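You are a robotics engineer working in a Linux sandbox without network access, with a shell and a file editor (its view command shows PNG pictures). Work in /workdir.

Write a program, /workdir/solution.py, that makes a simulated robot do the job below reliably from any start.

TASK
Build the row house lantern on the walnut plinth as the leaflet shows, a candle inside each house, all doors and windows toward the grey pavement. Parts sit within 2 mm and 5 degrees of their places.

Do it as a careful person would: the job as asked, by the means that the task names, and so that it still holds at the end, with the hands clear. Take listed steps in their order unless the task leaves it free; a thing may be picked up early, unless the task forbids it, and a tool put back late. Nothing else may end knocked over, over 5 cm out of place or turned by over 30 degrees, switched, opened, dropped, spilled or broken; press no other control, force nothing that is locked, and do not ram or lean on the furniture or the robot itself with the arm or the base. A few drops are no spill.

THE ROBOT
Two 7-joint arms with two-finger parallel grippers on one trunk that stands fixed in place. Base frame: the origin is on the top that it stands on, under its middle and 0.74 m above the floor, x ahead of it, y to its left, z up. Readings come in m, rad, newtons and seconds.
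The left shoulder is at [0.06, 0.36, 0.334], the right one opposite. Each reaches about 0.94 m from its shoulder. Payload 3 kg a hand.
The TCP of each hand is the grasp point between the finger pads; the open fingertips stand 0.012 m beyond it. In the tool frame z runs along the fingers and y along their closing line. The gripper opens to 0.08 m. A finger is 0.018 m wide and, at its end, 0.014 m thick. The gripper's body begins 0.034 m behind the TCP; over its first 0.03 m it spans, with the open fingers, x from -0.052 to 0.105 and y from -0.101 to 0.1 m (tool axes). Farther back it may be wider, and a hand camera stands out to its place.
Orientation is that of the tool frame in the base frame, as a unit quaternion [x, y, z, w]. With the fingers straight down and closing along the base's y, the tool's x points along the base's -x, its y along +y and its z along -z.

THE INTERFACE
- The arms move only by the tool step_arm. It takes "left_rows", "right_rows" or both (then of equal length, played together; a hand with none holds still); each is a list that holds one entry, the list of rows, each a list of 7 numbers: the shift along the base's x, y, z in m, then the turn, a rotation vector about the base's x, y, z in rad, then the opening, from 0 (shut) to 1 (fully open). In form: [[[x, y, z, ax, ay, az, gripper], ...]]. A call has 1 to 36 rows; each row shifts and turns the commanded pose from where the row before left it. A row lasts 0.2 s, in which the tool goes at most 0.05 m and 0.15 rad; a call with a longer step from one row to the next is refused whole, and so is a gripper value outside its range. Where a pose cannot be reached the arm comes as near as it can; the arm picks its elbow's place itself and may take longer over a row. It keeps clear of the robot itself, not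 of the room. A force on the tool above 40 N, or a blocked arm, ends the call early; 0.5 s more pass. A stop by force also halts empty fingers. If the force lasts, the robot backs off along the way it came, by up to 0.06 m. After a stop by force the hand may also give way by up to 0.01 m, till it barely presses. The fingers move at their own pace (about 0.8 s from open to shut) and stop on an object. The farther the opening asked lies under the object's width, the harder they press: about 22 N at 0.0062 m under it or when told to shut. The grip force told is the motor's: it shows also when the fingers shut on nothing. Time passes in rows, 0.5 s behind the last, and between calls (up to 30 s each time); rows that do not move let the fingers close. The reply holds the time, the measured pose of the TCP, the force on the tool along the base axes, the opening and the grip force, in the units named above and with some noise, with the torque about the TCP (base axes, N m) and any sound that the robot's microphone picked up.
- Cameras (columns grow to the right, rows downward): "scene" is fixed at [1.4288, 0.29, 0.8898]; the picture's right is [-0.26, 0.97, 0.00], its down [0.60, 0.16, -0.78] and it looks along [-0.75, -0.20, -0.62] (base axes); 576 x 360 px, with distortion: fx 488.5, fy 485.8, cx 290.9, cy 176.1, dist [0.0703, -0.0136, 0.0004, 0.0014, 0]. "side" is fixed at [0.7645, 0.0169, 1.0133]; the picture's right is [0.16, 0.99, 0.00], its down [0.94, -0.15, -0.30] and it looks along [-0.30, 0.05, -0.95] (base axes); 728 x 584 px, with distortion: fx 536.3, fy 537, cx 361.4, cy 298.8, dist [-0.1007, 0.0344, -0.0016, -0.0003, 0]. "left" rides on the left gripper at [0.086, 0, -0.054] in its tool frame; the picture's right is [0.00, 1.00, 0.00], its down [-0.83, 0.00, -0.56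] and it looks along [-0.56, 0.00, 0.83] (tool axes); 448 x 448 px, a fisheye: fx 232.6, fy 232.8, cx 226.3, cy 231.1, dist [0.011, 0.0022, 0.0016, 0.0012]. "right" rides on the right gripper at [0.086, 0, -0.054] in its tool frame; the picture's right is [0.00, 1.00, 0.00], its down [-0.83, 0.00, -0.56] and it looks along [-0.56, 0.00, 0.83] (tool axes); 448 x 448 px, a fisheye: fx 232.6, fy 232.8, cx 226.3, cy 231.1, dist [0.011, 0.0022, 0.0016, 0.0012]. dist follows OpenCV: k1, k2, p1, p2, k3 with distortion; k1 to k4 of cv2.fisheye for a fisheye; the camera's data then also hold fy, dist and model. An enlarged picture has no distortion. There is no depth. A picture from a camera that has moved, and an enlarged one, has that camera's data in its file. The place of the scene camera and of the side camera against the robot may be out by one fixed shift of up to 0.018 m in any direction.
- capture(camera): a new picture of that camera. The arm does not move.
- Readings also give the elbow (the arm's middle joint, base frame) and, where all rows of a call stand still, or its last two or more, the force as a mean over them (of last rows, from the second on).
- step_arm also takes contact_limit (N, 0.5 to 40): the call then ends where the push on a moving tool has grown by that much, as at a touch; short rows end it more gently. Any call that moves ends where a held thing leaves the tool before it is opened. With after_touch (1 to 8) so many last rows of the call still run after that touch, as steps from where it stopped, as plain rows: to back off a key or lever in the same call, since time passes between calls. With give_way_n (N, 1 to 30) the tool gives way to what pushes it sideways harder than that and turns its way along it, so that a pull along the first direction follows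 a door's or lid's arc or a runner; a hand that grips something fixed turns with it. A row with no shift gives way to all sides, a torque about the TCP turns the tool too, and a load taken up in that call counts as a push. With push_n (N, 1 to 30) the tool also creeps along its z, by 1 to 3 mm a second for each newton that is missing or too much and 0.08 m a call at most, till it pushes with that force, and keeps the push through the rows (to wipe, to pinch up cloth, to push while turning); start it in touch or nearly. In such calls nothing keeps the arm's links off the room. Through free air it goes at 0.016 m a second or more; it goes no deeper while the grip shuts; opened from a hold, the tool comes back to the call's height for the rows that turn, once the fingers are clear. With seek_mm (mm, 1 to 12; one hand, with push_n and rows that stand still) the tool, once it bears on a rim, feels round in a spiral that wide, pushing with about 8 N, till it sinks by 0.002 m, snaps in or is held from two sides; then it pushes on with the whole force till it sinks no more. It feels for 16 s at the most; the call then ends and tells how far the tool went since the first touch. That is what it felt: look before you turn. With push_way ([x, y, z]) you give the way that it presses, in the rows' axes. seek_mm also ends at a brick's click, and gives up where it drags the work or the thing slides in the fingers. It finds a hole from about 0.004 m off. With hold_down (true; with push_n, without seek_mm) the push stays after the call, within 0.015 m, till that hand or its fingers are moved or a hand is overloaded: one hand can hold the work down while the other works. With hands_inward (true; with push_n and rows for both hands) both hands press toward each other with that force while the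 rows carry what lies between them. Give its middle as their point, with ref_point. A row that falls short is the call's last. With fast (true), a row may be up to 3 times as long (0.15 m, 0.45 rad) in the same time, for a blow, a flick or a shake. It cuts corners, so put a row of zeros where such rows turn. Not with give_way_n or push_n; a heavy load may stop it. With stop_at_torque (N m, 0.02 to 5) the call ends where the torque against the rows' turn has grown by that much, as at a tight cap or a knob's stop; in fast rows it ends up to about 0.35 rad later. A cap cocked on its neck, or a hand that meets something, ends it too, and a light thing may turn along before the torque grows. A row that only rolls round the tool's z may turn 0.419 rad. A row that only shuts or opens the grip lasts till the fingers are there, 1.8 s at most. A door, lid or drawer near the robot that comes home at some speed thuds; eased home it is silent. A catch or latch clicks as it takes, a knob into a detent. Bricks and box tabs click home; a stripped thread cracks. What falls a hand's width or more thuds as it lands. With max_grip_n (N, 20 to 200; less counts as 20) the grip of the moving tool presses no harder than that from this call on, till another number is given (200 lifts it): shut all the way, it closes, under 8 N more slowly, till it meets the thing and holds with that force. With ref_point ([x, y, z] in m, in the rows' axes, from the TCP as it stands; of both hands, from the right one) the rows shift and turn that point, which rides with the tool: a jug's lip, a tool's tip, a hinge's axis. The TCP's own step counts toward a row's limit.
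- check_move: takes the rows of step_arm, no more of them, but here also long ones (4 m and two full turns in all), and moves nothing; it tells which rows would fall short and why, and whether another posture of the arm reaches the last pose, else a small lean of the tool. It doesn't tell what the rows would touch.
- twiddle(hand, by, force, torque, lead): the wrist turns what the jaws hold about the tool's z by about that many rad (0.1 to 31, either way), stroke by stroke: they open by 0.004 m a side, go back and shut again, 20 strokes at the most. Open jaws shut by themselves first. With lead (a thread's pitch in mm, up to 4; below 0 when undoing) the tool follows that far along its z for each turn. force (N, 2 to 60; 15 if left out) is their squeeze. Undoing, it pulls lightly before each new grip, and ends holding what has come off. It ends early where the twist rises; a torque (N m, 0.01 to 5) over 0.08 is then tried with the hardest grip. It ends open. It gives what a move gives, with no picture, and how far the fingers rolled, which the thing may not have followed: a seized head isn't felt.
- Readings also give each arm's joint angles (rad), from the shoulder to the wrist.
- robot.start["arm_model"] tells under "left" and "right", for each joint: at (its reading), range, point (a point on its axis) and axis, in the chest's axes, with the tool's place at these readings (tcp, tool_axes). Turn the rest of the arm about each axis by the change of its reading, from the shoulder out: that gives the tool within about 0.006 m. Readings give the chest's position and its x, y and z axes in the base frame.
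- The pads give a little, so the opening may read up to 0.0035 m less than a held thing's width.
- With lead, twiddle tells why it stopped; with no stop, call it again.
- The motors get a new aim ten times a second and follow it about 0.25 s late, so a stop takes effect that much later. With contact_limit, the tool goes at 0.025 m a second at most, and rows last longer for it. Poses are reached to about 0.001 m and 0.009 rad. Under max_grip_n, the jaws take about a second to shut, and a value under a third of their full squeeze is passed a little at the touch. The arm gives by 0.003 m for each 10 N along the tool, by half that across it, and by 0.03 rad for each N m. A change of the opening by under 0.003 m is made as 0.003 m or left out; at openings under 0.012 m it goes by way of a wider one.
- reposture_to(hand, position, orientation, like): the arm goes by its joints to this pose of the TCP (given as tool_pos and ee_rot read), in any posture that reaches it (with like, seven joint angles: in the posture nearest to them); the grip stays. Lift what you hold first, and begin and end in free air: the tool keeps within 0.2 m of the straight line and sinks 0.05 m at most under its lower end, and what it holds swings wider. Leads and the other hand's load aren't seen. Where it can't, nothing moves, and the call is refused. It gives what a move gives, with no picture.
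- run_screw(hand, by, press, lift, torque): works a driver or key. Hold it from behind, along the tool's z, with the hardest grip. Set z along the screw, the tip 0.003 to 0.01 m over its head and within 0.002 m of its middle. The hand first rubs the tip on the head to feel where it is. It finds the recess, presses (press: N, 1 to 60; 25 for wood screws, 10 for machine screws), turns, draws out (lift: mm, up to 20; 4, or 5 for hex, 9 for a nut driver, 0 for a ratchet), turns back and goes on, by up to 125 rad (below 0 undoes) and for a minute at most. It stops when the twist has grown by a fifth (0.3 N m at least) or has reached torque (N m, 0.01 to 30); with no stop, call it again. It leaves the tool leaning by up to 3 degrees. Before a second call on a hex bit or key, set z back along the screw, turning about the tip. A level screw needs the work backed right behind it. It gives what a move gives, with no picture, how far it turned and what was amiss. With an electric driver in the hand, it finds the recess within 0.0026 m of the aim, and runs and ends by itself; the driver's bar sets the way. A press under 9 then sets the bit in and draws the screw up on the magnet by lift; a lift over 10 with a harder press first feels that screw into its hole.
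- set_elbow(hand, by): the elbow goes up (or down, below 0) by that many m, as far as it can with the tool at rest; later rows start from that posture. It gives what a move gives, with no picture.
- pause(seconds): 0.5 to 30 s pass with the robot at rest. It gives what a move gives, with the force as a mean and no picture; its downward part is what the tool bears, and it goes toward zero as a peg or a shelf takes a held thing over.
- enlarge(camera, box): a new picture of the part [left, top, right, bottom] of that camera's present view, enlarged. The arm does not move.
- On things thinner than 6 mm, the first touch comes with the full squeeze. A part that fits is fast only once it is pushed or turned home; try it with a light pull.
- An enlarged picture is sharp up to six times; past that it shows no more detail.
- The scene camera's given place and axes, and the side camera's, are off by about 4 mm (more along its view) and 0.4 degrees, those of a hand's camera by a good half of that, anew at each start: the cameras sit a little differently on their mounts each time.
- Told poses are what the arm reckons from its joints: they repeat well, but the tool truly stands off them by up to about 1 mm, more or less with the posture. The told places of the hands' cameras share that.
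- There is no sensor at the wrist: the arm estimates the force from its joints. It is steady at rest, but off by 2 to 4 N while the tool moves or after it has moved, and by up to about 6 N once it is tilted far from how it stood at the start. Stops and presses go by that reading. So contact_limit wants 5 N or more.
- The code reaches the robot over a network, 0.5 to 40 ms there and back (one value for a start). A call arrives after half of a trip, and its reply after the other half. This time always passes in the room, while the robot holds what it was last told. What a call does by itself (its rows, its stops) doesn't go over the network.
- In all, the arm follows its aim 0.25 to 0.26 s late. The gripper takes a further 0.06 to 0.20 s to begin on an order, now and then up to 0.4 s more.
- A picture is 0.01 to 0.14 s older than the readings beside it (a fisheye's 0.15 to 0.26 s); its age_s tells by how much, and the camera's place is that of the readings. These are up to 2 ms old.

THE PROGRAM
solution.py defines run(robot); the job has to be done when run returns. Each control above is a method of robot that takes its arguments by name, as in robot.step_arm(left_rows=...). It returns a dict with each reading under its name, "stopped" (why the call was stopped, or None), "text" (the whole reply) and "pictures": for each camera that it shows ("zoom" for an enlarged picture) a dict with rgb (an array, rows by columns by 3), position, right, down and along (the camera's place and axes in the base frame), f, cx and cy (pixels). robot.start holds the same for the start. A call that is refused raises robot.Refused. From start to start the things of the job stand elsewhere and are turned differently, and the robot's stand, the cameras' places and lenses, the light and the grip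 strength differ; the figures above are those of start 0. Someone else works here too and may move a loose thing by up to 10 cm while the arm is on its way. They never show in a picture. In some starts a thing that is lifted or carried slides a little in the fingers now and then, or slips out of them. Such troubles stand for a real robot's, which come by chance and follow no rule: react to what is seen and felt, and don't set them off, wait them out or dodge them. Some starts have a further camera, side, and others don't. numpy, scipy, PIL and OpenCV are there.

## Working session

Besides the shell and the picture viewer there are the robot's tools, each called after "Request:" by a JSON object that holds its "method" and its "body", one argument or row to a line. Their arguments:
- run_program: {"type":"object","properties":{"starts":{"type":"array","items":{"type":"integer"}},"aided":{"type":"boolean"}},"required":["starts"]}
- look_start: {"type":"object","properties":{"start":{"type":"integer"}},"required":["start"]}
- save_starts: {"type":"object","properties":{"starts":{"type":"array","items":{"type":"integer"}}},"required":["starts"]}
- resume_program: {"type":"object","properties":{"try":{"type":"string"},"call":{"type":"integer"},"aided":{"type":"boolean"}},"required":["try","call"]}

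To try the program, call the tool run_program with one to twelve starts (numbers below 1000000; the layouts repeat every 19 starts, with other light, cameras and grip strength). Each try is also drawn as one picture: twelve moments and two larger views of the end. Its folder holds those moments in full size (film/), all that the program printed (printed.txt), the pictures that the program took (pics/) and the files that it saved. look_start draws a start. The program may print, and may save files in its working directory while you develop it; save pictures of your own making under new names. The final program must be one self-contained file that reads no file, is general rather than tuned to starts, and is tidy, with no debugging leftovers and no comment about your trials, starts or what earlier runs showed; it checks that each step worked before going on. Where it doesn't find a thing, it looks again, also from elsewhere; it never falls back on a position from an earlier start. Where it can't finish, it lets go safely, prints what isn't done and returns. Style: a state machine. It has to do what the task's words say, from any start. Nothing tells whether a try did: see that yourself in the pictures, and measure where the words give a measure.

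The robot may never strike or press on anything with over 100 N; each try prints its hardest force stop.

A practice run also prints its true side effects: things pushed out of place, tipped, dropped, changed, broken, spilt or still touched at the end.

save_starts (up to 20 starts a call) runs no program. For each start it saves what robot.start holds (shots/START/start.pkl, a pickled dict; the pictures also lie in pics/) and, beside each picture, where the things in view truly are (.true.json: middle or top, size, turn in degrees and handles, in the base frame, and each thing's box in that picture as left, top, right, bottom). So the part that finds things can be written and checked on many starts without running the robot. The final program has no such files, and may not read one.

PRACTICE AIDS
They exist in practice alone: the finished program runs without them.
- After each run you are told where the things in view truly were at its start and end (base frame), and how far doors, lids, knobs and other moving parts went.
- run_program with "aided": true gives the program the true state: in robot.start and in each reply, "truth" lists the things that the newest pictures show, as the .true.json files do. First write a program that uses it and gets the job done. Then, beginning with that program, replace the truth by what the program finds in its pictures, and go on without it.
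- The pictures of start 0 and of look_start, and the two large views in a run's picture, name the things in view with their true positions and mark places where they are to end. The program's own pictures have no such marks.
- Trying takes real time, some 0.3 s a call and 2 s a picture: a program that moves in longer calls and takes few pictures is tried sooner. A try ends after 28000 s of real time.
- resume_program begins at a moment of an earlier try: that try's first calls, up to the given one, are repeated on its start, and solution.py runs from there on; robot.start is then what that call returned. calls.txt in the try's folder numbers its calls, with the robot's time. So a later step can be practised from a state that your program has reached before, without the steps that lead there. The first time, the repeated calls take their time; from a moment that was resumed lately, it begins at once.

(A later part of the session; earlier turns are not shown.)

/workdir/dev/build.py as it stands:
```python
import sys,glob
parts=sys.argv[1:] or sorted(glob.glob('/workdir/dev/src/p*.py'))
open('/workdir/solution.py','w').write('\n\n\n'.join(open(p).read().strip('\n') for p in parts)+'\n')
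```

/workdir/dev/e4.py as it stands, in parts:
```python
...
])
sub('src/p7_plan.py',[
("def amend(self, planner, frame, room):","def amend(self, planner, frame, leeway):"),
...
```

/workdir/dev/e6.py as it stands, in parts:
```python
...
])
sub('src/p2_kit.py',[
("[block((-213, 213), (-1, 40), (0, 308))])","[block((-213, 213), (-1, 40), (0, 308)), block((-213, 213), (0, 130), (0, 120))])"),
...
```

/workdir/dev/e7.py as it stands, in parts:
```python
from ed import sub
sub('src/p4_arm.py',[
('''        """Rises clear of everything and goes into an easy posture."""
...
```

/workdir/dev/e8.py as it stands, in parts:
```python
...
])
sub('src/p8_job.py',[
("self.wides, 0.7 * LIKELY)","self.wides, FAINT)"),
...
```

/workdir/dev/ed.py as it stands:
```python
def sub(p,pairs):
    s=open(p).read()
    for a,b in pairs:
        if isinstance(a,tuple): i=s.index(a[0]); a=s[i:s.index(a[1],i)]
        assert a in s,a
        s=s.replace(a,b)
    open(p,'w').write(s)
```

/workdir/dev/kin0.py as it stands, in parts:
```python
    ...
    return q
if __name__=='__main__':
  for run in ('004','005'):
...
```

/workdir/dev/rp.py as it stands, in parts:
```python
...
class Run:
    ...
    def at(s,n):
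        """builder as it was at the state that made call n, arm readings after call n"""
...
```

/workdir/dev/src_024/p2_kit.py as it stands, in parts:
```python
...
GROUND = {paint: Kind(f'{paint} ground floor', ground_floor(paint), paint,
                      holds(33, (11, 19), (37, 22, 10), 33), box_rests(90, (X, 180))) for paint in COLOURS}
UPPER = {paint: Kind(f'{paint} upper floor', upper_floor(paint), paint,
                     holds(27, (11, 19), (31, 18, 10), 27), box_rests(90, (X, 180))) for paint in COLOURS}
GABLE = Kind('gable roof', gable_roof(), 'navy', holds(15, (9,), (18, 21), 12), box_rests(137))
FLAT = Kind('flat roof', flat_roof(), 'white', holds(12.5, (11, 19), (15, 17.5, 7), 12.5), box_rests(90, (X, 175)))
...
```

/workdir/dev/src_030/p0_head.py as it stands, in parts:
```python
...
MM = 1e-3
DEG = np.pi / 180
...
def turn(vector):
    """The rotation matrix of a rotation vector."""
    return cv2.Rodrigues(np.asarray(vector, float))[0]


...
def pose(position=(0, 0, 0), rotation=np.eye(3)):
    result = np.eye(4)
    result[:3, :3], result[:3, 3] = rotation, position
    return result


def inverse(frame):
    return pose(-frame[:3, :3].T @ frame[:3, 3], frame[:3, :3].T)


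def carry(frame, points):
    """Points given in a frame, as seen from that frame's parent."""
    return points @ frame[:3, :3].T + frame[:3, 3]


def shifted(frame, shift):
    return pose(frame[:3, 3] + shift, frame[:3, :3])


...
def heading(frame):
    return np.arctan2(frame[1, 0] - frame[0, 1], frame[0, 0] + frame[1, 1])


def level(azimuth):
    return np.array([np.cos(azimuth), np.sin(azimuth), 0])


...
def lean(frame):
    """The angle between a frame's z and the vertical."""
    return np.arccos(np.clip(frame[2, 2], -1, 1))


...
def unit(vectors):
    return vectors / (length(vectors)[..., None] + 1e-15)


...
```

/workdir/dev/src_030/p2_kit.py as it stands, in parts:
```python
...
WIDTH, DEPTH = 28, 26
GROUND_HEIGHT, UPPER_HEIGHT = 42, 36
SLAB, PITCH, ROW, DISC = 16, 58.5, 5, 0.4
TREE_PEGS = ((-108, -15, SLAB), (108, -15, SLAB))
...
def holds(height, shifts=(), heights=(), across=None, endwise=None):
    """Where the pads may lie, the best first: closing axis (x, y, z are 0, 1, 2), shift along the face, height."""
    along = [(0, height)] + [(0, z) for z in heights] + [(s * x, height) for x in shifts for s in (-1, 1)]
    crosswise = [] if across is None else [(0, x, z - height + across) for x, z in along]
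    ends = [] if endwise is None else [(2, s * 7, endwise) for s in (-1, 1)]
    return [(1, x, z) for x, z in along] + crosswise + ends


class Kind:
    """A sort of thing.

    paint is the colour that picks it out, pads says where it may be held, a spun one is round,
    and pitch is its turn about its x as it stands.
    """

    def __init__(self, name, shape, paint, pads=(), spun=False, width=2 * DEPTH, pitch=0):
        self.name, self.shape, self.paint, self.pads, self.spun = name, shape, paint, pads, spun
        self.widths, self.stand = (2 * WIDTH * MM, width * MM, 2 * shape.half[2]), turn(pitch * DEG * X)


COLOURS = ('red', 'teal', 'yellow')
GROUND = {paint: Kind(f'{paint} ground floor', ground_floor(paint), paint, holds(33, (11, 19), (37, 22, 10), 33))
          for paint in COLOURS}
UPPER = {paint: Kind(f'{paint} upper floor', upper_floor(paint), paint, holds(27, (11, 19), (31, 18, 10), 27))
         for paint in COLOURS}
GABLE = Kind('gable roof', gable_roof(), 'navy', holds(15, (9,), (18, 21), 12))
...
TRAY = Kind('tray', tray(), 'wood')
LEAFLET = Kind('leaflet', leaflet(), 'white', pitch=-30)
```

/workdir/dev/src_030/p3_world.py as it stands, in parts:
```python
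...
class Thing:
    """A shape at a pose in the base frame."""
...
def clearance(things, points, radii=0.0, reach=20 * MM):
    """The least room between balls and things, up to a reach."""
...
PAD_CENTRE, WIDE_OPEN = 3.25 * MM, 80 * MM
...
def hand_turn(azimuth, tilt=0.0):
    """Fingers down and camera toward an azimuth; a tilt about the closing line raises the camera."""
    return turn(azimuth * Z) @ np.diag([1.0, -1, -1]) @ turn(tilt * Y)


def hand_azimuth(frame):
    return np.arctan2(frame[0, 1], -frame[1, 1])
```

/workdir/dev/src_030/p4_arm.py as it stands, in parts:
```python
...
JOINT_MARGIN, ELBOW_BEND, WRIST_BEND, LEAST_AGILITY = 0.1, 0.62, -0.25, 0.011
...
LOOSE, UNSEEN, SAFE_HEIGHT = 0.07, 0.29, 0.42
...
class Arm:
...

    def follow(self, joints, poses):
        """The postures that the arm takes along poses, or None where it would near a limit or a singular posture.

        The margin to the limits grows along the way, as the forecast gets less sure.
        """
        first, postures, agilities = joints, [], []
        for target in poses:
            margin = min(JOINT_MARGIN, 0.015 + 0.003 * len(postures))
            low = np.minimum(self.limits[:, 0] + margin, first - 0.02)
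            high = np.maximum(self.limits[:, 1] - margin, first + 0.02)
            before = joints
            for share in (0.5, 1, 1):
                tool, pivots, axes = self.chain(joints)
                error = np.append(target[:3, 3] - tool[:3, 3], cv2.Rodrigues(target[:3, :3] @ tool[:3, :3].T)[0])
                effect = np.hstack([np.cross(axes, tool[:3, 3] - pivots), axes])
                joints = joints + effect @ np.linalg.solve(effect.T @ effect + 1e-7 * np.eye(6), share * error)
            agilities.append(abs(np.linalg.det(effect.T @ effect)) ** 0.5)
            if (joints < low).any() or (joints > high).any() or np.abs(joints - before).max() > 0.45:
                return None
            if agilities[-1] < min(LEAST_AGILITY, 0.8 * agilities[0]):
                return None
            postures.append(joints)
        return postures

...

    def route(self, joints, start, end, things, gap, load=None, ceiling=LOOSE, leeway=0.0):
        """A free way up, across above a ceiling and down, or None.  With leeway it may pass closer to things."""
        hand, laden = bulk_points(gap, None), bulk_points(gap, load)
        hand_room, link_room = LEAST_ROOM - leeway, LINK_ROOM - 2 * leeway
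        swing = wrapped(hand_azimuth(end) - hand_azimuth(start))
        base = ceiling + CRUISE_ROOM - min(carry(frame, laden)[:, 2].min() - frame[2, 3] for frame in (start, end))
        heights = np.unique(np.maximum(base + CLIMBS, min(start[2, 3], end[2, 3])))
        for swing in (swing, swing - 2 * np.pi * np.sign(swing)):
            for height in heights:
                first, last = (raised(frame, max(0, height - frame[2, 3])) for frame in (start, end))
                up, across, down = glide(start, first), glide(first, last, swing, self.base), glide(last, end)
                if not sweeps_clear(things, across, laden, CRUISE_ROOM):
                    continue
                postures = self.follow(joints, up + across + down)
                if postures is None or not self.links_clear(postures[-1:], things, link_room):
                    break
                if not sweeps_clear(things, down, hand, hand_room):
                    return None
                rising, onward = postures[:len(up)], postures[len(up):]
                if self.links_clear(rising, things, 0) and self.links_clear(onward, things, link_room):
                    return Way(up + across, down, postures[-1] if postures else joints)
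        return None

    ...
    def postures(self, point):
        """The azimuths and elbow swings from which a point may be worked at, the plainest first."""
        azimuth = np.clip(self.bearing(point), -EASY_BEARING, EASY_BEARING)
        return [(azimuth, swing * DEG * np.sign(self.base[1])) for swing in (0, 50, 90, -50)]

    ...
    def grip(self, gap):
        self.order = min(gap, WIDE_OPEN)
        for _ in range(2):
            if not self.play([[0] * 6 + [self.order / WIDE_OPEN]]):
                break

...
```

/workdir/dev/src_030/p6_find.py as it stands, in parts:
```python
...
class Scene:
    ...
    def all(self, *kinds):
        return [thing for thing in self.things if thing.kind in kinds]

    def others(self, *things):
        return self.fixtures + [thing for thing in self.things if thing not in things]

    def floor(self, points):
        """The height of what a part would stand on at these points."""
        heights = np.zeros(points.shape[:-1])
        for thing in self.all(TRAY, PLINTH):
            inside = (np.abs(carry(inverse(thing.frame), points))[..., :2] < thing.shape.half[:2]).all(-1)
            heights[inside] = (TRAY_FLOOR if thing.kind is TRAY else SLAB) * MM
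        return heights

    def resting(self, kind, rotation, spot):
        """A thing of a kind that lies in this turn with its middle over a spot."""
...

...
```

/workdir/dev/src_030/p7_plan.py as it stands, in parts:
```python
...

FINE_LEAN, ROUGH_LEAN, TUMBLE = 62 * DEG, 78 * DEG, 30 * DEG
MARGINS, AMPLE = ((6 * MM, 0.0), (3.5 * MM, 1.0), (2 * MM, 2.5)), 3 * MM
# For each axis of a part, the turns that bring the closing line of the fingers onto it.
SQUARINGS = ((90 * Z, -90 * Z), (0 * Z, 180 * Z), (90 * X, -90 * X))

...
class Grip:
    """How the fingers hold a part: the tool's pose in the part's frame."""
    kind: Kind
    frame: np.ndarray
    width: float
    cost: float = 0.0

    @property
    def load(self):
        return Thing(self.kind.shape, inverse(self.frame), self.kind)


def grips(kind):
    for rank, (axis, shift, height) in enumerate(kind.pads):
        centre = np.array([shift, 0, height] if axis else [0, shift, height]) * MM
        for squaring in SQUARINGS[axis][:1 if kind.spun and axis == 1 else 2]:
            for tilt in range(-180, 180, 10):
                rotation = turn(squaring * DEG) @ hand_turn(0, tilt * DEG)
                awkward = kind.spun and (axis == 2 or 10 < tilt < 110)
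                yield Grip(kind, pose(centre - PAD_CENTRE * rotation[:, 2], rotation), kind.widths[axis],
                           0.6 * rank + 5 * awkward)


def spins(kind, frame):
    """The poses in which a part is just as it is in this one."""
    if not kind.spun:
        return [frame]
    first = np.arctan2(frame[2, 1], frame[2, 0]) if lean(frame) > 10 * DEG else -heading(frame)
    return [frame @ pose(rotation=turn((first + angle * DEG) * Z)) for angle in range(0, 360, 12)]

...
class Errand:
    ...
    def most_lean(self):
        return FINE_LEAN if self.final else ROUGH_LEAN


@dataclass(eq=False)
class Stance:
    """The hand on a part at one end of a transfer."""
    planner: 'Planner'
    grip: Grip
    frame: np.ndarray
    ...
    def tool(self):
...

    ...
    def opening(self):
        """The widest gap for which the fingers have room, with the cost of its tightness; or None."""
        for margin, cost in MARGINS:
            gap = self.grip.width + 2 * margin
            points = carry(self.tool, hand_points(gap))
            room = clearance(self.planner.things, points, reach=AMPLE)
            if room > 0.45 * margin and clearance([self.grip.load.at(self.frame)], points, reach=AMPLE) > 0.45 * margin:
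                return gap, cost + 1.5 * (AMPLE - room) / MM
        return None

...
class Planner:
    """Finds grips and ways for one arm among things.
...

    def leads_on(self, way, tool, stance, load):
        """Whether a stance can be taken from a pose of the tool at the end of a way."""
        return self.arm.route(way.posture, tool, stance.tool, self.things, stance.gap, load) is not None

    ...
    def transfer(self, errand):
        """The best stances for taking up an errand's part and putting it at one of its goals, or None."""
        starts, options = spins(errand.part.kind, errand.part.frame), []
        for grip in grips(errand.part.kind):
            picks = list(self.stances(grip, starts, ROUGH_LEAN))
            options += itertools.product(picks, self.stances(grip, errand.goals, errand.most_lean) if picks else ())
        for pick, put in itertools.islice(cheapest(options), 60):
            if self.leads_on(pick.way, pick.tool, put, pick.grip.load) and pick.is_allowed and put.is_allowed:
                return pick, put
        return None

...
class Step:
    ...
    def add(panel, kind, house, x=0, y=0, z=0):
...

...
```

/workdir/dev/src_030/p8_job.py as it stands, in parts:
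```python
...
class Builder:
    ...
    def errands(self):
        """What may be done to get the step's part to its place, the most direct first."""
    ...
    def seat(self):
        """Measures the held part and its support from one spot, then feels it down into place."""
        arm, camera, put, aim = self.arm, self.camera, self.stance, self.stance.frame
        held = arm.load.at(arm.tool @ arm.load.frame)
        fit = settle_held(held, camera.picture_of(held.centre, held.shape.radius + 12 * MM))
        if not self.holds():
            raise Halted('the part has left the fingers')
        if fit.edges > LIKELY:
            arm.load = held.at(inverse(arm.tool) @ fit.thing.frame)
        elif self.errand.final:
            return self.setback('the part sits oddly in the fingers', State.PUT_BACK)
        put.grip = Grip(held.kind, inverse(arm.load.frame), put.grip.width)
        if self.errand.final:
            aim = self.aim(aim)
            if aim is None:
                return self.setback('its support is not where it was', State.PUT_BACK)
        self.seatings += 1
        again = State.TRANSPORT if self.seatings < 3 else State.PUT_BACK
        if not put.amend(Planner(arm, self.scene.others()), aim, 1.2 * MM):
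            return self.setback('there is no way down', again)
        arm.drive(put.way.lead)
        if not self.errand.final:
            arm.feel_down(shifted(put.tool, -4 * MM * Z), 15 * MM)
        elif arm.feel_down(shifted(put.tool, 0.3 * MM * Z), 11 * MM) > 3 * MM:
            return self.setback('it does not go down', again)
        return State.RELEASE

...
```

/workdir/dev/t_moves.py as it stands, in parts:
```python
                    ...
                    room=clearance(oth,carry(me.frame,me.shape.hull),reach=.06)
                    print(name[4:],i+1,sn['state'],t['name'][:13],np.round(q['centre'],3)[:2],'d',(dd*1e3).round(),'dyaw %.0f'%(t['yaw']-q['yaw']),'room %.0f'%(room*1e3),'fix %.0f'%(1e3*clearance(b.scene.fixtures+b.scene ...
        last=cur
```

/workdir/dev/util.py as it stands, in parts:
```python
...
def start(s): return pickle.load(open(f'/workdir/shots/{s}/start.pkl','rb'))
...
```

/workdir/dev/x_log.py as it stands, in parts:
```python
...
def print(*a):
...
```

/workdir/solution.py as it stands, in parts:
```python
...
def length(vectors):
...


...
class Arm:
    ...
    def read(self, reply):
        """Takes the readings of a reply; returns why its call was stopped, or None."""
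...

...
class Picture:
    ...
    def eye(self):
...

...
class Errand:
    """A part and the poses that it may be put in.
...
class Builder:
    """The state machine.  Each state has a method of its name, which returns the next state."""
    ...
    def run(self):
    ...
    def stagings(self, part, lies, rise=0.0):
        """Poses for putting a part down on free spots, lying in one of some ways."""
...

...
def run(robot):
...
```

```bash
cd /workdir/dev; cat > t_mc.py <<'E'
"""errand chains after a part has been slid elsewhere, planner only.  t_mc.py SEED SECONDS | t_mc.py redo FILES"""
from rp import *
import os
def chain(b,part,most=8):
    out=[]
    for it in range(most):
        ans=None
        for e in b.errands():
            for arm in b.arms:
                for po in arm.postures(e.part.centre):
                    ans=ans or Planner(arm,b.scene.others(e.part),po,it).transfer(e)
                if ans: break
            if ans: break
        if not ans: return out+['NONE']
        g=ans[0].grip; tag='w' if g.width<12*MM else ''
        out.append(arm.name[0]+('F' if e.final else ('=' if e.part is part else '*'))+tag)
        if e.final: return out
        e.part.frame=b.scene.resting(e.part.kind,ans[1].frame[:3,:3],e.part.at(ans[1].frame).centre).frame
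    return out+['LONG']
def build(name,n):
    r=Run(name); sn=[s for s in r.snaps if s['n']==n and s['state']=='plan'][0]; r.snaps=[sn|{'n':0}]; return r.at(n)
if __name__=='__main__':
  if sys.argv[1]=='redo':
    for f in sys.argv[2:]:
        name,n,i,frame=pickle.load(open(f,'rb')); b=build(name,n); part=b.part=b.scene.things[i]; part.frame=frame; t0=time.process_time(); c=part.centre
        print(os.path.basename(f),part.kind.name[:13],c[:2].round(3),'fix %.0f'%(1e3*clearance(b.scene.fixtures+b.scene.all(LEAFLET),carry(part.frame,part.shape.hull),reach=.2)),' '.join(chain(b,part)),'%.0fs'%(time.process_time()-t0),flush=True)
    sys.exit()
  seed=int(sys.argv[1]); rng=np.random.default_rng(seed); end=time.time()+float(sys.argv[2]); os.makedirs('/workdir/dev/mc',exist_ok=True)
  runs=[d.split('/')[-2] for d in sorted(glob.glob('/workdir/runs/029*/calls.pkl')+glob.glob('/workdir/runs/030*/calls.pkl')+glob.glob('/workdir/runs/02[67]*/calls.pkl'))]; k=0
  while time.time()<end:
    name=runs[rng.integers(len(runs))]; r=Run(name); step=int(rng.choice([0,1,2,3,3,4,4,5,5,6,7,7,8,9,10,11,11,12,13,14,15,16]))
    sns=[s for s in r.snaps if s['state']=='plan' and s['step']==step and step not in s['placed']]
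    if not sns: continue
    n=sns[0]['n']; b=build(name,n); parts=[t for t in b.scene.all(b.step.kind) if t not in b.placed.values()]
    if not parts: continue
    part=b.part=parts[rng.integers(len(parts))]; f0=part.frame; fl=b.scene.floor(part.centre)
    if lean(f0)>.05: continue
    solids=[t for t in b.scene.things if t is not part and t.kind is not TRAY]
    for _ in range(300):
        part.frame=shifted(f0,rng.uniform(.03,.1)*level(rng.uniform(0,2*np.pi))); pts=carry(part.frame,part.shape.hull)
        if b.scene.floor(part.centre)==fl and clearance(solids,pts)>8.5*MM and clearance(b.scene.all(TRAY),pts+1.5*MM*Z)>0 and clearance(b.scene.fixtures,pts)>0: break
    else: continue
    frame=part.frame; c=part.centre; t0=time.process_time(); out=chain(b,part); k+=1
    tag='%d_%d'%(seed,k)
    if len(out)>3 or 'NONE' in out: pickle.dump((name,n,b.scene.things.index(part),frame),open('mc/%s_%s.pkl'%('none' if out[-1] in('NONE','LONG') else 'long',tag),'wb'))
    print(tag,name[4:],part.kind.name[:13],c[:2].round(3),' '.join(out),'%.0fs'%(time.process_time()-t0),flush=True)
E
export OMP_NUM_THREADS=1; (python3 t_mc.py 1 540 > /tmp/mc1.txt 2>&1 &) ; timeout 575 python3 t_mc.py 2 520 > /tmp/mc2.txt 2>&1; cat /tmp/mc1.txt /tmp/mc2.txt | wc -l; cat /tmp/mc1.txt /tmp/mc2.txt | grep -v '\] lF '
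```

```text
454
1_33 start62 red ground fl [ 0.172 -0.156] l* lF 41s
1_53 start91 teal ground f [ 0.12  -0.216] l* l* NONE 110s
1_81 start88 teal upper fl [ 0.176 -0.121] l= lF 10s
1_86 start78 teal ground f [ 0.159 -0.199] r* lF 45s
1_89 start77 teal upper fl [ 0.226 -0.182] l= lF 11s
1_99 start58 teal upper fl [ 0.222 -0.178] l= lF 10s
1_105 start74 yellow upper  [0.62  0.235] l= lF 7s
1_130 start68 teal upper fl [ 0.176 -0.137] l= lF 11s
1_131 start69 teal ground f [ 0.138 -0.202] l= lF 10s
2_127 start75 teal upper fl [ 0.173 -0.135] l= lF 11s
2_128 start62 teal upper fl [ 0.19  -0.134] l= lF 10s
2_192 start73 teal ground f [ 0.219 -0.213] l= lF 12s
2_215 start70 teal upper fl [ 0.189 -0.147] l= lF 10s
2_229 start91 red ground fl [ 0.187 -0.278] l* NONE 68s
2_257 start73 teal ground f [ 0.211 -0.219] l= lF 13s
```

```bash
cd /workdir/dev; sed -n '/^class Shape/,$p' src/p1_mesh.py; cat > t_slips.py <<'E'
import glob,os,pickle,numpy as np
for d in sorted(glob.glob('/workdir/runs/0[23]*/calls.pkl')):
    name=d.split('/')[-2]; src=open(os.path.dirname(d)+'/solution.py').read()
    if 'fault' in src.split('def run(robot)')[1].lower(): continue
    D=pickle.load(open(d,'rb')); log=D['log']
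    for i,(n,kw,c,dt) in enumerate(log):
        if isinstance(c,dict) and 'left the tool' in str(c.get('stopped')):
            sn=[s for s in D['snaps'] if s['n']<=i][-1]; kind=sn['load'] and sn['load'][0]
            pre=[cc for _,_,cc,_ in log[:i] if isinstance(cc,dict) and 'left_tool_pos' in cc][-1]
            nxt=[s for s in D['snaps'] if s['n']>i and s['state']=='plan']
            t=[f for k,_,f in nxt[0]['things'] if k==kind] if nxt else []
            f=min(t,key=lambda f:np.linalg.norm(f[:2,3]-c['left_tool_pos'][:2])) if t else np.eye(4)
            print(name[4:],i+1,sn['state'],kind,c['stopped'][8:17],'from',np.round(pre['left_tool_pos'],2),'at',np.round(c['left_tool_pos'],2),'lands',f[:3,3].round(2),'lean %.0f'%np.degrees(np.arccos(min(1,f[2,2]))))
E
python3 t_slips.py
```

```text
class Shape:
    """The faces, edges, colours and bulk of a thing.  Its origin is the middle of its foot."""

    def __init__(self, lofts, spacing=2 * MM, bulk=None):
        self.lofts, quads, paints, edges = lofts, [], [], []
        for rings, bands in lofts:
            sides = rings.shape[1]
            after = np.roll(rings, -1, axis=1)
            quads.append(np.stack([rings[:-1], after[:-1], after[1:], rings[1:]], 2).reshape(-1, 4, 3))
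            face = len(paints) + np.arange(len(bands) * sides).reshape(-1, sides)
            paints += [paint for paint in bands for _ in range(sides)]
            for i, j in itertools.product(range(len(bands)), range(sides)):
                edges.append((rings[i, j], rings[i + 1, j], face[i, j], face[i, j - 1]))
                if i:
                    edges.append((rings[i, j], after[i, j], face[i, j], face[i - 1, j]))
        self.quads = np.concatenate(quads)
        self.paints = np.array(paints)
        areas = np.cross(self.quads[:, 2] - self.quads[:, 0], self.quads[:, 3] - self.quads[:, 1]) / 2
        self.normals, self.areas = unit(areas), length(areas)
        self.vertices = np.unique(self.quads.reshape(-1, 3).round(6), axis=0)
        self.prisms = np.array([prism for rings, _ in bulk or lofts for prism in prisms_of(rings)])
        low, high = (self.prisms[:, :3] - self.prisms[:, 3:6]).min(0), (self.prisms[:, :3] + self.prisms[:, 3:6]).max(0)
        self.centre, self.half = (high + low) / 2, (high - low) / 2
        self.radius = length(self.half)
        self.sample_edges(edges, spacing)
        self.sample_faces(2 * spacing)
        self.hull = np.concatenate([self.edge_points, self.skin])

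    def sample_edges(self, edges, spacing):
        starts, ends, first, second = (np.array(column) for column in zip(*edges))
        bend = dots(self.normals[first], self.normals[second])
        spans = length(ends - starts)
        counts = ((bend < 0.9999) & (spans > 0.7 * MM)) * np.maximum(1, np.round(spans / spacing)).astype(int)
        edge = np.repeat(np.arange(len(counts)), counts)
        share = (np.concatenate([np.arange(n) for n in counts]) + 0.5) / counts[edge]
        self.edge_points = starts[edge] + share[:, None] * (ends - starts)[edge]
        self.edge_ways = unit(ends - starts)[edge]
        self.edge_spans = spans[edge] / counts[edge]
        self.edge_faces = np.stack([first, second], 1)[edge]
        self.edge_creased = (bend < np.cos(40 * DEG))[edge]

    def sample_faces(self, spacing):
        count = int(self.areas.sum() / spacing ** 2)
        steps = np.arange(count) + 0.5
        self.skin_faces = np.searchsorted(np.cumsum(self.areas), steps / count * self.areas.sum())
        u, v = (0.1 + 0.8 * (steps * ratio % 1)[:, None] for ratio in (0.7548777, 0.5698403))
        a, b, c, d = self.quads[self.skin_faces].transpose(1, 0, 2)
        self.skin = (a + u * (b - a)) * (1 - v) + (d + u * (c - d)) * v

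    def facing(self, eye):
        return dots(self.normals, eye - self.quads[:, 0]) > 1e-9

    def hides(self, eye, points):
        """Which points lie behind one of the faces, as seen from an eye."""
        front = self.facing(eye)
        corners, normals, rays = self.quads[front] - eye, self.normals[front], points - eye
        behind = rays @ normals.T < dots(normals, corners[:, 0]) - 0.05 * MM
        for fence in np.cross(corners, np.roll(corners, -1, axis=1)).transpose(1, 2, 0):
            behind &= rays @ fence <= 1e-16
        return behind.any(1)

    def edges_seen(self, eye):
        """The edge samples that show from an eye, as outline or as crease."""
        fronts = self.facing(eye)[self.edge_faces].sum(1)
        index = np.flatnonzero((fronts == 1) | (fronts == 2) & self.edge_creased)
        return index[~self.hides(eye, self.edge_points[index])]

    def skin_seen(self, eye):
        """The painted samples that show from an eye, and how squarely they face it."""
        slant = dots(self.normals[self.skin_faces], unit(eye - self.skin))
        index = np.flatnonzero((slant > 0.15) & (self.paints[self.skin_faces] != '-'))
        index = index[~self.hides(eye, self.skin[index])]
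        return index, slant[index]

    def crossed(self, eye, points):
        """Which lines of sight from an eye pass through the bulk on the way to their points."""
        rays = (points - eye)[:, None] + 1e-12
        centres, halves = self.prisms[:, :3] - eye, self.prisms[:, 3:6] - 0.5 * MM
        first, second = (centres - halves) / rays, (centres + halves) / rays
        enter, leave = np.minimum(first, second).max(2), np.maximum(first, second).min(2)
        return ((enter < leave) & (enter < 1) & (leave > 0)).any(1)

    def distance(self, points):
        """How far points lie outside the bulk; negative inside."""
        corner = self.prisms[:, 6]
        beyond = np.abs(points[:, None] - self.prisms[:, :3]) - self.prisms[:, 3:6]
        x, y, z = beyond[..., 0] + corner, beyond[..., 1] + corner, beyond[..., 2]
        flat = np.hypot(np.maximum(x, 0), np.maximum(y, 0)) + np.minimum(np.maximum(x, y), 0) - corner
        return (np.hypot(np.maximum(flat, 0), np.maximum(z, 0)) + np.minimum(np.maximum(flat, z), 0)).min(1)
start7 299 transport yellow ground floor in row 5  from [ 0.23 -0.2   0.04] at [ 0.23 -0.2   0.12] lands [ 0.23 -0.2   0.01] lean 0
start33 198 transport red ground floor in row 5  from [ 0.24 -0.2   0.04] at [ 0.24 -0.2   0.12] lands [ 0.24 -0.2   0.01] lean 0
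start29 441 transport teal upper floor in row 6  from [ 0.14 -0.1   0.04] at [ 0.15 -0.11  0.12] lands [ 0.13 -0.11  0.  ] lean 0
start32 279 transport yellow ground floor in row 5  from [ 0.19 -0.16  0.04] at [ 0.19 -0.16  0.12] lands [ 0.19 -0.16  0.  ] lean 0
start59 312 transport red upper floor in row 5  from [ 0.31 -0.16  0.04] at [ 0.31 -0.16  0.12] lands [ 0.31 -0.16  0.01] lean 0
start77 456 transport teal upper floor in row 5  from [ 0.17 -0.14  0.03] at [ 0.17 -0.14  0.12] lands [ 0.17 -0.14  0.01] lean 0
start77 632 transport gable roof in row 6  from [0.63 0.1  0.03] at [0.63 0.1  0.11] lands [0.64 0.1  0.01] lean 0
start79 527 transport teal upper floor in row 5  from [0.46 0.02 0.12] at [0.44 0.03 0.16] lands [0.46 0.02 0.06] lean 0
start81 479 transport teal upper floor in row 5  from [ 0.13 -0.1   0.04] at [ 0.14 -0.1   0.12] lands [ 0.14 -0.1   0.01] lean 0
start85 332 transport yellow ground floor in row 5  from [ 0.17 -0.26  0.04] at [ 0.17 -0.26  0.12] lands [ 0.17 -0.26  0.  ] lean 0
start85 713 transport flat roof in row 5  from [ 0.29 -0.14  0.02] at [ 0.28 -0.14  0.13] lands [ 0.28 -0.14  0.  ] lean 0
start89 398 transport yellow upper floor in row 5  from [0.54 0.19 0.04] at [0.54 0.19 0.14] lands [0.54 0.19 0.01] lean 0
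```

```bash
cd /workdir/dev; cat > /tmp/e.py <<'E'
from ed import sub
sub('src/p2_kit.py',[
("GROUND_HEIGHT, UPPER_HEIGHT = 42, 36\n","GROUND_HEIGHT, UPPER_HEIGHT, WALL = 42, 36, 8.7\n"),
("""    paint is the colour that picks it out, pads says where it may be held, a spun one is round,
    and pitch is its turn about its x as it stands.
""","""    paint is the colour that picks it out, pads says where it may be held, a spun one is round,
    pitch is its turn about its x as it stands, and rim the height of the walls of one that is open at the top.
"""),
("spun=False, width=2 * DEPTH, pitch=0):","spun=False, width=2 * DEPTH, pitch=0, rim=None):"),
("self.widths, self.stand = (2 * WIDTH * MM, width * MM, 2 * shape.half[2]), turn(pitch * DEG * X)","self.widths, self.stand, self.rim = (2 * WIDTH * MM, width * MM, 2 * shape.half[2]), turn(pitch * DEG * X), rim"),
("""holds(33, (11, 19), (37, 22, 10), 33))
          for paint in COLOURS}""","""holds(33, (11, 19), (37, 22, 10), 33),
                      rim=GROUND_HEIGHT) for paint in COLOURS}"""),
("""holds(27, (11, 19), (31, 18, 10), 27))
         for paint in COLOURS}""","""holds(27, (11, 19), (31, 18, 10), 27),
                     rim=UPPER_HEIGHT) for paint in COLOURS}"""),
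])
sub('src/p7_plan.py',[
("""    cost: float = 0.0

    @property
    def load(self):
        return Thing(self.kind.shape, inverse(self.frame), self.kind)

""","""    cost: float
    inside: bool = False

    @property
    def load(self):
        return Thing(self.kind.shape, inverse(self.frame), self.kind)


def pad_frame(centre, squaring, tilt):
    \"\"\"The tool's pose with its pads about a point.\"\"\"
    rotation = turn(squaring * DEG) @ hand_turn(0, tilt * DEG)
    return pose(centre - PAD_CENTRE * rotation[:, 2], rotation)

"""),
("""def grips(kind):
""","""def grips(kind):
    \"\"\"The grips across a whole part.\"\"\"
"""),
("""                rotation = turn(squaring * DEG) @ hand_turn(0, tilt * DEG)
                awkward = kind.spun and (axis == 2 or 10 < tilt < 110)
                yield Grip(kind, pose(centre - PAD_CENTRE * rotation[:, 2], rotation), kind.widths[axis],
                           0.6 * rank + 5 * awkward)
""","""                awkward = kind.spun and (axis == 2 or 10 < tilt < 110)
                yield Grip(kind, pad_frame(centre, squaring, tilt), kind.widths[axis], 0.6 * rank + 5 * awkward)


def pinches(kind):
    \"\"\"The grips on one wall of a storey, with a finger inside it.\"\"\"
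    for axis, side in itertools.product((0, 1), (-1, 1)):
        centre = side * (kind.widths[axis] - WALL * MM) / 2 * (X, Y)[axis] + (kind.rim - 2) * MM * Z
        for squaring, tilt in itertools.product(SQUARINGS[axis], range(-30, 31, 10)):
            yield Grip(kind, pad_frame(centre, squaring, tilt), WALL * MM, cost=10, inside=True)
"""),
("""        return FINE_LEAN if self.final else ROUGH_LEAN
""","""        return FINE_LEAN if self.final else ROUGH_LEAN

    def grips(self):
        \"\"\"The ways to hold the part.  A standing storey that is only set aside may be pinched by one wall.\"\"\"
        yield from grips(self.part.kind)
        if self.part.kind.rim and not self.final and lean(self.part.frame) < 10 * DEG:
            yield from pinches(self.part.kind)
"""),
("""        for margin, cost in MARGINS:
            gap = self.grip.width + 2 * margin
""","""        held = [] if self.grip.inside else [self.grip.load.at(self.frame)]
        for margin, cost in MARGINS:
            gap = self.grip.width + 2 * margin
"""),
("clearance([self.grip.load.at(self.frame)], points, reach=AMPLE) > 0.45 * margin","clearance(held, points, reach=AMPLE) > 0.45 * margin"),
("for grip in grips(errand.part.kind):","for grip in errand.grips():"),
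])
sub('src/p8_job.py',[("put.grip = Grip(held.kind, inverse(arm.load.frame), put.grip.width)","put.grip = replace(put.grip, frame=inverse(arm.load.frame))")])
E
PYTHONPATH=. python3 /tmp/e.py; cat > t_215.py <<'E'
from t_mc import *
r=Run('030_start82'); sn=[s for s in r.snaps if s['state']=='plan' and s['step']==3][0]; b=build('030_start82',sn['n'])
part=b.part=b.scene.all(GROUND['red'])[0]; print(part.centre.round(3),heading(part.frame)/DEG)
part.frame=pose((.178,-.249,.005),turn(-129*DEG*Z)); print(chain(b,part))
E
export OMP_NUM_THREADS=1; (python3 t_215.py > /tmp/o1 2>&1 &); python3 t_mc.py redo mc/*.pkl; cat /tmp/o1; grep -n "no way to carry" ../runs/030_start7[489]/debug.txt -B6 | cut -c1-170
```

```text
none_1_53.pkl teal ground f [ 0.12  -0.216] fix 16 l=w lF 9s
none_2_229.pkl red ground fl [ 0.187 -0.278] fix 14 l=w lF 9s
[ 0.178 -0.28   0.029] -128.8588934217564
['l=w', 'lF']
../runs/030_start78/debug.txt-206-choose>INSPECT n687 t820 real1061 cpu0 == the tree of panel 8
../runs/030_start78/debug.txt-207-    examine@691 tree 1 e0.81 p0.91 s209 lean 0 
../runs/030_start78/debug.txt-208-plan>APPROACH n693 t828 real1084 cpu9 left final=True az72 tilt-30 gap38 at [0.021 0.    0.04 ]
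../runs/030_start78/debug.txt-209-    refit@697 tree e0.82 p0.87 s262 moved [ 0.   1.4 -0.1] 
../runs/030_start78/debug.txt-210-    feel -0.0 force [2.1, 3.2, 2.1]
../runs/030_start78/debug.txt-211-grasp>TRANSPORT n702 t849 real1093 cpu0 gap 24.4
../runs/030_start78/debug.txt:212:Setback with the tree of panel 8: there is no way to carry it
--
../runs/030_start79/debug.txt-223-choose>INSPECT n775 t899 real1188 cpu0 == the tree of panel 8
../runs/030_start79/debug.txt-224-    examine@779 tree 1 e0.81 p0.93 s206 lean 0 
../runs/030_start79/debug.txt-225-plan>APPROACH n781 t906 real1207 cpu7 left final=True az-156 tilt-30 gap38 at [0.021 0.    0.04 ]
../runs/030_start79/debug.txt-226-    refit@785 tree e0.86 p0.82 s229 moved [-1.  -1.1 -0.6] 
../runs/030_start79/debug.txt-227-    feel 0.3 force [-1.8, -0.1, 1.1]
../runs/030_start79/debug.txt-228-grasp>TRANSPORT n790 t928 real1217 cpu0 gap 24.6
../runs/030_start79/debug.txt:229:Setback with the tree of panel 8: there is no way to carry it
```

```bash
cd /workdir/dev; export OMP_NUM_THREADS=1; python3 t_why8.py 030_start78:693:702 030_start79:781:790 2>&1 | cut -c1-250
```

```text
[[-2.86, 2.86], [-1.73, 1.73], [-2.86, 2.86], [0.52, 3.04], [-2.86, 2.86], [-0.35, 3.12], [-3.65, 2.08]]
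030_start78:693:702 pick az72 put az156 tilt -30 forecast [-1.6   1.43  1.23  2.42 -1.21  1.03 -1.29] real [-1.6   1.43  1.22  2.42 -1.21  1.03 -1.3 ]
  direct ['sw161 h0.16 link0 20.0 hand 3.0 q[-0.66  0.99  1.26  2.69 -2.2   1.    1.89]', 'sw-199 h0.20 limit at 18/3/31/6 [-0.99  1.24  1.72  2.39 -1.33  1.68 -3.5 ]']
  leads ['sw84 h0.19 link0 20.0 hand 3.0 q[-0.58  0.82  1.22  2.67 -2.17  0.86  1.99]', 'sw-276 h0.23 limit at 32/7/37/6 [-0.71  1.33  1.82  2.41 -1.4   2.05 -3.5 ]']
  real ['sw84 h0.19 limit at 23/6/13/5 [-0.61  0.78  1.27  2.68 -2.12  0.83  1.98]', 'sw-276 h0.23 limit at 32/7/37/6 [-0.72  1.33  1.82  2.41 -1.4   2.05 -3.5 ]']
  easy 0 ['sw25 h0.19 limit at 8/0/10/5 [ 0.6  -0.22  0.2   2.78 -0.59  0.18  0.89]', 'sw-335 h0.19 limit at 30/0/48/5 [ 0.73  0.07  0.18  2.12 -0.17  1.25 -3.54]']
  easy 50 ['sw25 h0.19 limit at 9/0/10/5 [-0.04 -0.34  1.09  2.89  0.34  0.    0.31]', 'sw-335 h0.19 limit at 34/0/48/5 [-0.53  0.55  1.6   2.21 -0.81  1.39 -3.54]']
  easy 90 ['sw25 h0.19 limit at 11/0/10/5 [-1.44  0.22  2.17  2.75 -1.58  0.32  1.77]', 'sw-335 h0.19 limit at 36/0/48/5 [-0.45  1.24  1.78  2.25 -1.32  1.89 -3.49]']
  easy -50 ['sw25 h0.19 limit at 11/0/10/5 [ 1.28 -0.15 -0.55  2.75 -1.53  0.22  1.77]', 'sw-335 h0.19 limit at 29/0/48/5 [ 1.5   0.1  -0.62  2.09 -0.06  1.27 -3.5 ]']
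[[-2.86, 2.86], [-1.73, 1.73], [-2.86, 2.86], [0.52, 3.04], [-2.86, 2.86], [-0.35, 3.12], [-3.65, 2.08]]
030_start79:781:790 pick az-156 put az144 tilt -30 forecast [-0.28  0.97  0.82  1.81 -1.66  0.89  1.93] real [-0.28  0.96  0.82  1.82 -1.67  0.88  1.94]
  direct ['sw166 h0.20 link0 20.0 hand 6.4 q[-0.62  0.74  1.14  2.64 -2.29  0.62  1.85]', 'sw-194 h0.20 limit at 15/3/30/6 [-0.56  1.18  1.54  1.9  -1.3   1.62 -3.55]']
  leads ['sw-60 h0.23 link0 20.0 hand 6.4 q[-0.61  0.72  1.13  2.64 -2.29  0.61  1.86]', 'sw300 h0.23 limit at 10/7/40/6 [-0.38  0.64  1.06  1.86 -1.22  1.16  1.94]']
  real ['sw-60 h0.23 limit at 21/7/12/6 [-1.22  0.5   1.8   2.76 -1.73  0.41  1.48]', 'sw300 h0.23 limit at 10/7/40/6 [-0.39  0.63  1.06  1.87 -1.22  1.14  1.94]']
  easy 0 ['sw10 h0.19 limit at 8/0/10/5 [ 0.64 -0.22  0.12  2.83 -0.28  0.09  0.39]', 'sw-350 h0.19 limit at 29/0/50/5 [ 0.67  0.08  0.18  2.07 -0.13  1.27 -3.46]']
  easy 50 ['sw10 h0.19 limit at 8/0/10/5 [ 0.13 -0.28  0.82  2.8   0.58  0.12 -0.24]', 'sw-350 h0.19 limit at 34/0/50/5 [-0.58  0.58  1.61  2.19 -0.82  1.41 -3.55]']
  easy 90 ['sw10 h0.19 limit at 8/0/10/5 [-1.38  0.39  2.03  2.72 -1.21  0.35  1.05]', 'sw-350 h0.19 limit at 36/0/50/5 [-0.5   1.24  1.78  2.23 -1.32  1.89 -3.51]']
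  easy -50 ['sw10 h0.19 limit at 8/0/10/5 [ 1.33 -0.25 -0.67  2.76 -0.9   0.19  0.84]', 'sw-350 h0.19 limit at 29/0/50/5 [ 1.44  0.1  -0.61  2.08 -0.06  1.27 -3.51]']
```

```bash
cd /workdir/dev; grep -h "Setback" ../runs/02[6-9]*/printed.txt ../runs/02[6-9]*/debug.txt ../runs/030*/debug.txt ../runs/03[12]*/printed.txt | grep -v "^@" | sed 's/Setback with the //; s/ of panel [0-9]//; s/[0-9.]* mm and [0-9.]*/X/; s/row [0-9]*/row/; s/^\(red\|teal\|yellow\) //' | cut -c1-70 | sort | uniq -c | sort -rn | head -30; grep -B7 "no way down" ../runs/029*/debug.txt ../runs/030*/debug.txt | cut -c9-170 | head -60
```

```text
     18 ground floor: a part is set aside
     16 ground floor: there is no way to grip it
      9 tree: it does not go down
      9 mansard roof: a part is set aside
      9 chimney pot: the fingers do not hold it
      9 chimney pot: no such part is to be seen
      7 upper floor: stopped in row (left hand): the held thing left the tool;
      7 tree: there is no way to carry it
      7 tree: a part is set aside
      7 candle: the part has gone
      6 upper floor: it takes the other arm
      6 ground floor: it is X degrees off
      6 chimney pot: a part is set aside
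      5 tree: there is no way down
      4 upper floor: it is X degrees off
      4 upper floor: a part is set aside
      4 flat roof: it is X degrees off
      4 candle: the fingers do not hold it
      4 candle: its support is not where it was
      4 candle: a part is set aside
      3 mansard roof: it does not go down
      3 ground floor: the part has gone
      3 ground floor: the fingers do not hold it
      2 upper floor: the part has gone
      2 upper floor: the hand met something
      2 upper floor: the grip no longer fits
      2 upper floor: its support is not where it was
      2 ground floor: stopped in row (left hand): the held thing left the tool
      2 ground floor: it takes the other arm
      2 ground floor: it does not go down
029_start74/debug.txt-plan>APPROACH n680 t751 real899 cpu28 left final=True az24 tilt20 gap38 at [-0.011  0.     0.044]
029_start74/debug.txt-    refit@684 tree e0.92 p0.95 s156 moved [-1.3  0.5 -0.5] 
029_start74/debug.txt-    feel 0.2 force [-3.3  1.6 -1. ]
029_start74/debug.txt-grasp>TRANSPORT n689 t789 real907 cpu0 gap 24.3
029_start74/debug.txt-    held@694 e0.77 p0.88 s174 moved [-0.6  0.5 -0.5] turn 0.0 
029_start74/debug.txt-    build@695 True err 0.4 -0.8 y0.3
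029_start74/debug.txt-    refit@695 plinth e0.95 p0.59 s554 moved [-0.1  0.1 -0. ] err 0.3 -0.7 y0.3
029_start74/debug.txt:Setback with the tree of panel 8: there is no way down

030_start89/debug.txt-plan>APPROACH n628 t812 real1072 cpu0 left final=True az-45 tilt0 gap64 at [0.   0.   0.02]
030_start89/debug.txt-    refit@633 mansard roof e0.92 p0.81 s317 moved [ 1.3  0.  -0.1] err 1.0 -0.3 y0.3
030_start89/debug.txt-    feel 0.1 force [-0.9, 0.3, 0.3]
030_start89/debug.txt-grasp>TRANSPORT n638 t832 real1100 cpu0 gap 51.9
030_start89/debug.txt-    held@643 e0.78 p0.91 s285 moved [-0.5 -0.2 -0.2] turn 0.0 err -0.4 0.3 y-0.1
030_start89/debug.txt-    build@644 True err -1.4 0.3 y-0.1
030_start89/debug.txt-    refit@644 yellow upper floor e0.72 p0.67 s924 moved [ 0.  -0.1  0.2] err -1.1 -0.2 y0.0
030_start89/debug.txt:Setback with the mansard roof of panel 6: there is no way down
```

```bash
cd /workdir/dev; cat > /tmp/e.py <<'E'
from ed import sub
sub('src/p4_arm.py',[
("def follow(self, joints, poses):","def follow(self, joints, poses, caution=1.0):"),
("""        The margin to the limits grows along the way, as the forecast gets less sure.
""","""        The margin to the limits grows along the way, as the forecast gets less sure; caution scales it.
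"""),
("margin = min(JOINT_MARGIN, 0.015 + 0.003 * len(postures))","margin = caution * min(JOINT_MARGIN, 0.015 + 0.003 * len(postures))"),
("min(LEAST_AGILITY, 0.8 * agilities[0])","min(caution * LEAST_AGILITY, 0.8 * agilities[0])"),
("load=None, ceiling=LOOSE, leeway=0.0):","load=None, ceiling=LOOSE, leeway=0.0, caution=1.0):"),
("postures = self.follow(joints, up + across + down)","postures = self.follow(joints, up + across + down, caution)"),
])
sub('src/p7_plan.py',[
("""    def leads_on(self, way, tool, stance, load):""","""    def leads_on(self, way, tool, stance, load, **limits):"""),
("self.things, stance.gap, load) is not None","self.things, stance.gap, load, **limits) is not None"),
("""            if self.leads_on(pick.way, pick.tool, put, pick.grip.load) and pick.is_allowed and put.is_allowed:
""","""            if (self.leads_on(pick.way, pick.tool, put, pick.grip.load, caution=FORESIGHT)
                    and pick.is_allowed and put.is_allowed):
"""),
("FINE_LEAN, ROUGH_LEAN, TUMBLE = 62 * DEG, 78 * DEG, 30 * DEG\n","FINE_LEAN, ROUGH_LEAN, TUMBLE = 62 * DEG, 78 * DEG, 30 * DEG\n# The caution with which a carry is planned before the part is in the hand.\nFORESIGHT = 1.25\n"),
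])
E
PYTHONPATH=. python3 /tmp/e.py; cat > t_caut.py <<'E'
from t_mc import *
import t_mc, rp
G=Planner.transfer.__globals__
def plan(b):
    e=next(b.errands()); things=b.scene.others(e.part); arm=b.arm
    for k,po in enumerate([None]+arm.postures(e.part.centre)):
        a=Planner(arm,things,po).transfer(e)
        if a: return '%d az%.0f>%.0f t%.0f c%.1f'%(k,hand_azimuth(a[0].tool)/DEG,hand_azimuth(a[1].tool)/DEG,np.arcsin(a[1].tool[2,0])/DEG,a[0].cost+a[1].cost)
    return 'none'
for name in sys.argv[1:]:
    name=name.rstrip('/').split('/')[-1]
    try: r=Run(name)
    except Exception: continue
    snaps=r.snaps; seen=set(); same=0
    for i,sn in enumerate(snaps[:-2]):
        if sn['state']!='plan' or sn['step'] in seen or sn['step'] in sn['placed']: continue
        seen.add(sn['step']); b=build(name,sn['n']); rep=r.log[sn['n']-1][2]
        if not isinstance(rep,dict) or 'zoom' not in rep.get('pictures',{}): continue
        z=rep['pictures']['zoom']; parts=[t for t in b.scene.all(b.step.kind) if t not in b.placed.values()]
        b.part=max(parts,key=lambda t:unit(t.centre-z['position'])@z['along'])
        G['FORESIGHT']=1.25; new=plan(b); G['FORESIGHT']=1; old=plan(b)
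        if new!=old: print(name[4:],b.step,'|',old,'|',new,flush=True)
        else: same+=1
    print(name[4:],'same',same,flush=True)
E
export OMP_NUM_THREADS=1; L=($(ls -d ../runs/029* ../runs/030*)); (python3 t_caut.py ${L[@]:0:10} > /tmp/c1 2>&1 &); python3 t_caut.py ${L[@]:10} > /tmp/c2 2>&1; sleep 45; cat /tmp/c1 /tmp/c2
```

```text
Still running in the background as job /tmp/bash_jobs.1000/a1402b9cbb53 (pid 16957).
```

```bash
sleep 30; pgrep -f t_caut; cat /tmp/c1 /tmp/c2 | cut -c1-160
```

```text
16964
start148 same 17
start167 same 17
start74 same 17
start75 same 17
start76 same 17
start77 the tree of panel 8 | 0 az24>84 t-30 c3.5 | 0 az48>84 t-30 c3.6
start77 same 16
start91 same 17
start78 the tree of panel 8 | 0 az72>156 t-30 c3.8 | 1 az-36>-12 t30 c8.2
start78 same 16
start81 same 17
start82 same 17
start83 the tree of panel 8 | 0 az-24>120 t-40 c4.6 | 0 az12>120 t-40 c4.6
start83 same 16
start84 same 17
start85 the tree of panel 8 | 0 az0>96 t-40 c6.9 | 0 az-12>96 t-40 c7.0
start85 same 16
start86 same 17
start87 same 17
start88 same 17
start89 same 17
```

```bash
cd /workdir/dev; cat > x_fault3.py <<'E'
# fault: every storey is first pinched and set aside
_PINCHED=set(); _errands=Builder.errands
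def _forced(b):
    plinth=[t for t in _ROBOT.start['truth'] if t['name']=='walnut plinth'][0]['centre']
    if b.part.kind.rim and b.step not in _PINCHED and length(np.array(plinth[:2])-(.417,.037))>.002:
        _PINCHED.add(b.step); e=Errand(b.part,b.stagings(b.part,[b.part.kind.stand]))
        side=len(_PINCHED)%4; e.grips=lambda:list(pinches(b.part.kind))[14*side:14*side+14]
        yield e
        e=Errand(b.part,e.goals); e.grips=lambda:pinches(b.part.kind)
        yield e
    yield from _errands(b)
Builder.errands=_forced
E
pkill -f t_caut; cat /tmp/c1 /tmp/c2 | grep "79\|110\|129"; python3 build.py src/p*.py x_fault3.py x_log.py; python3 -c "import ast;ast.parse(open('../solution.py').read())"
```

```text
(no output)
```

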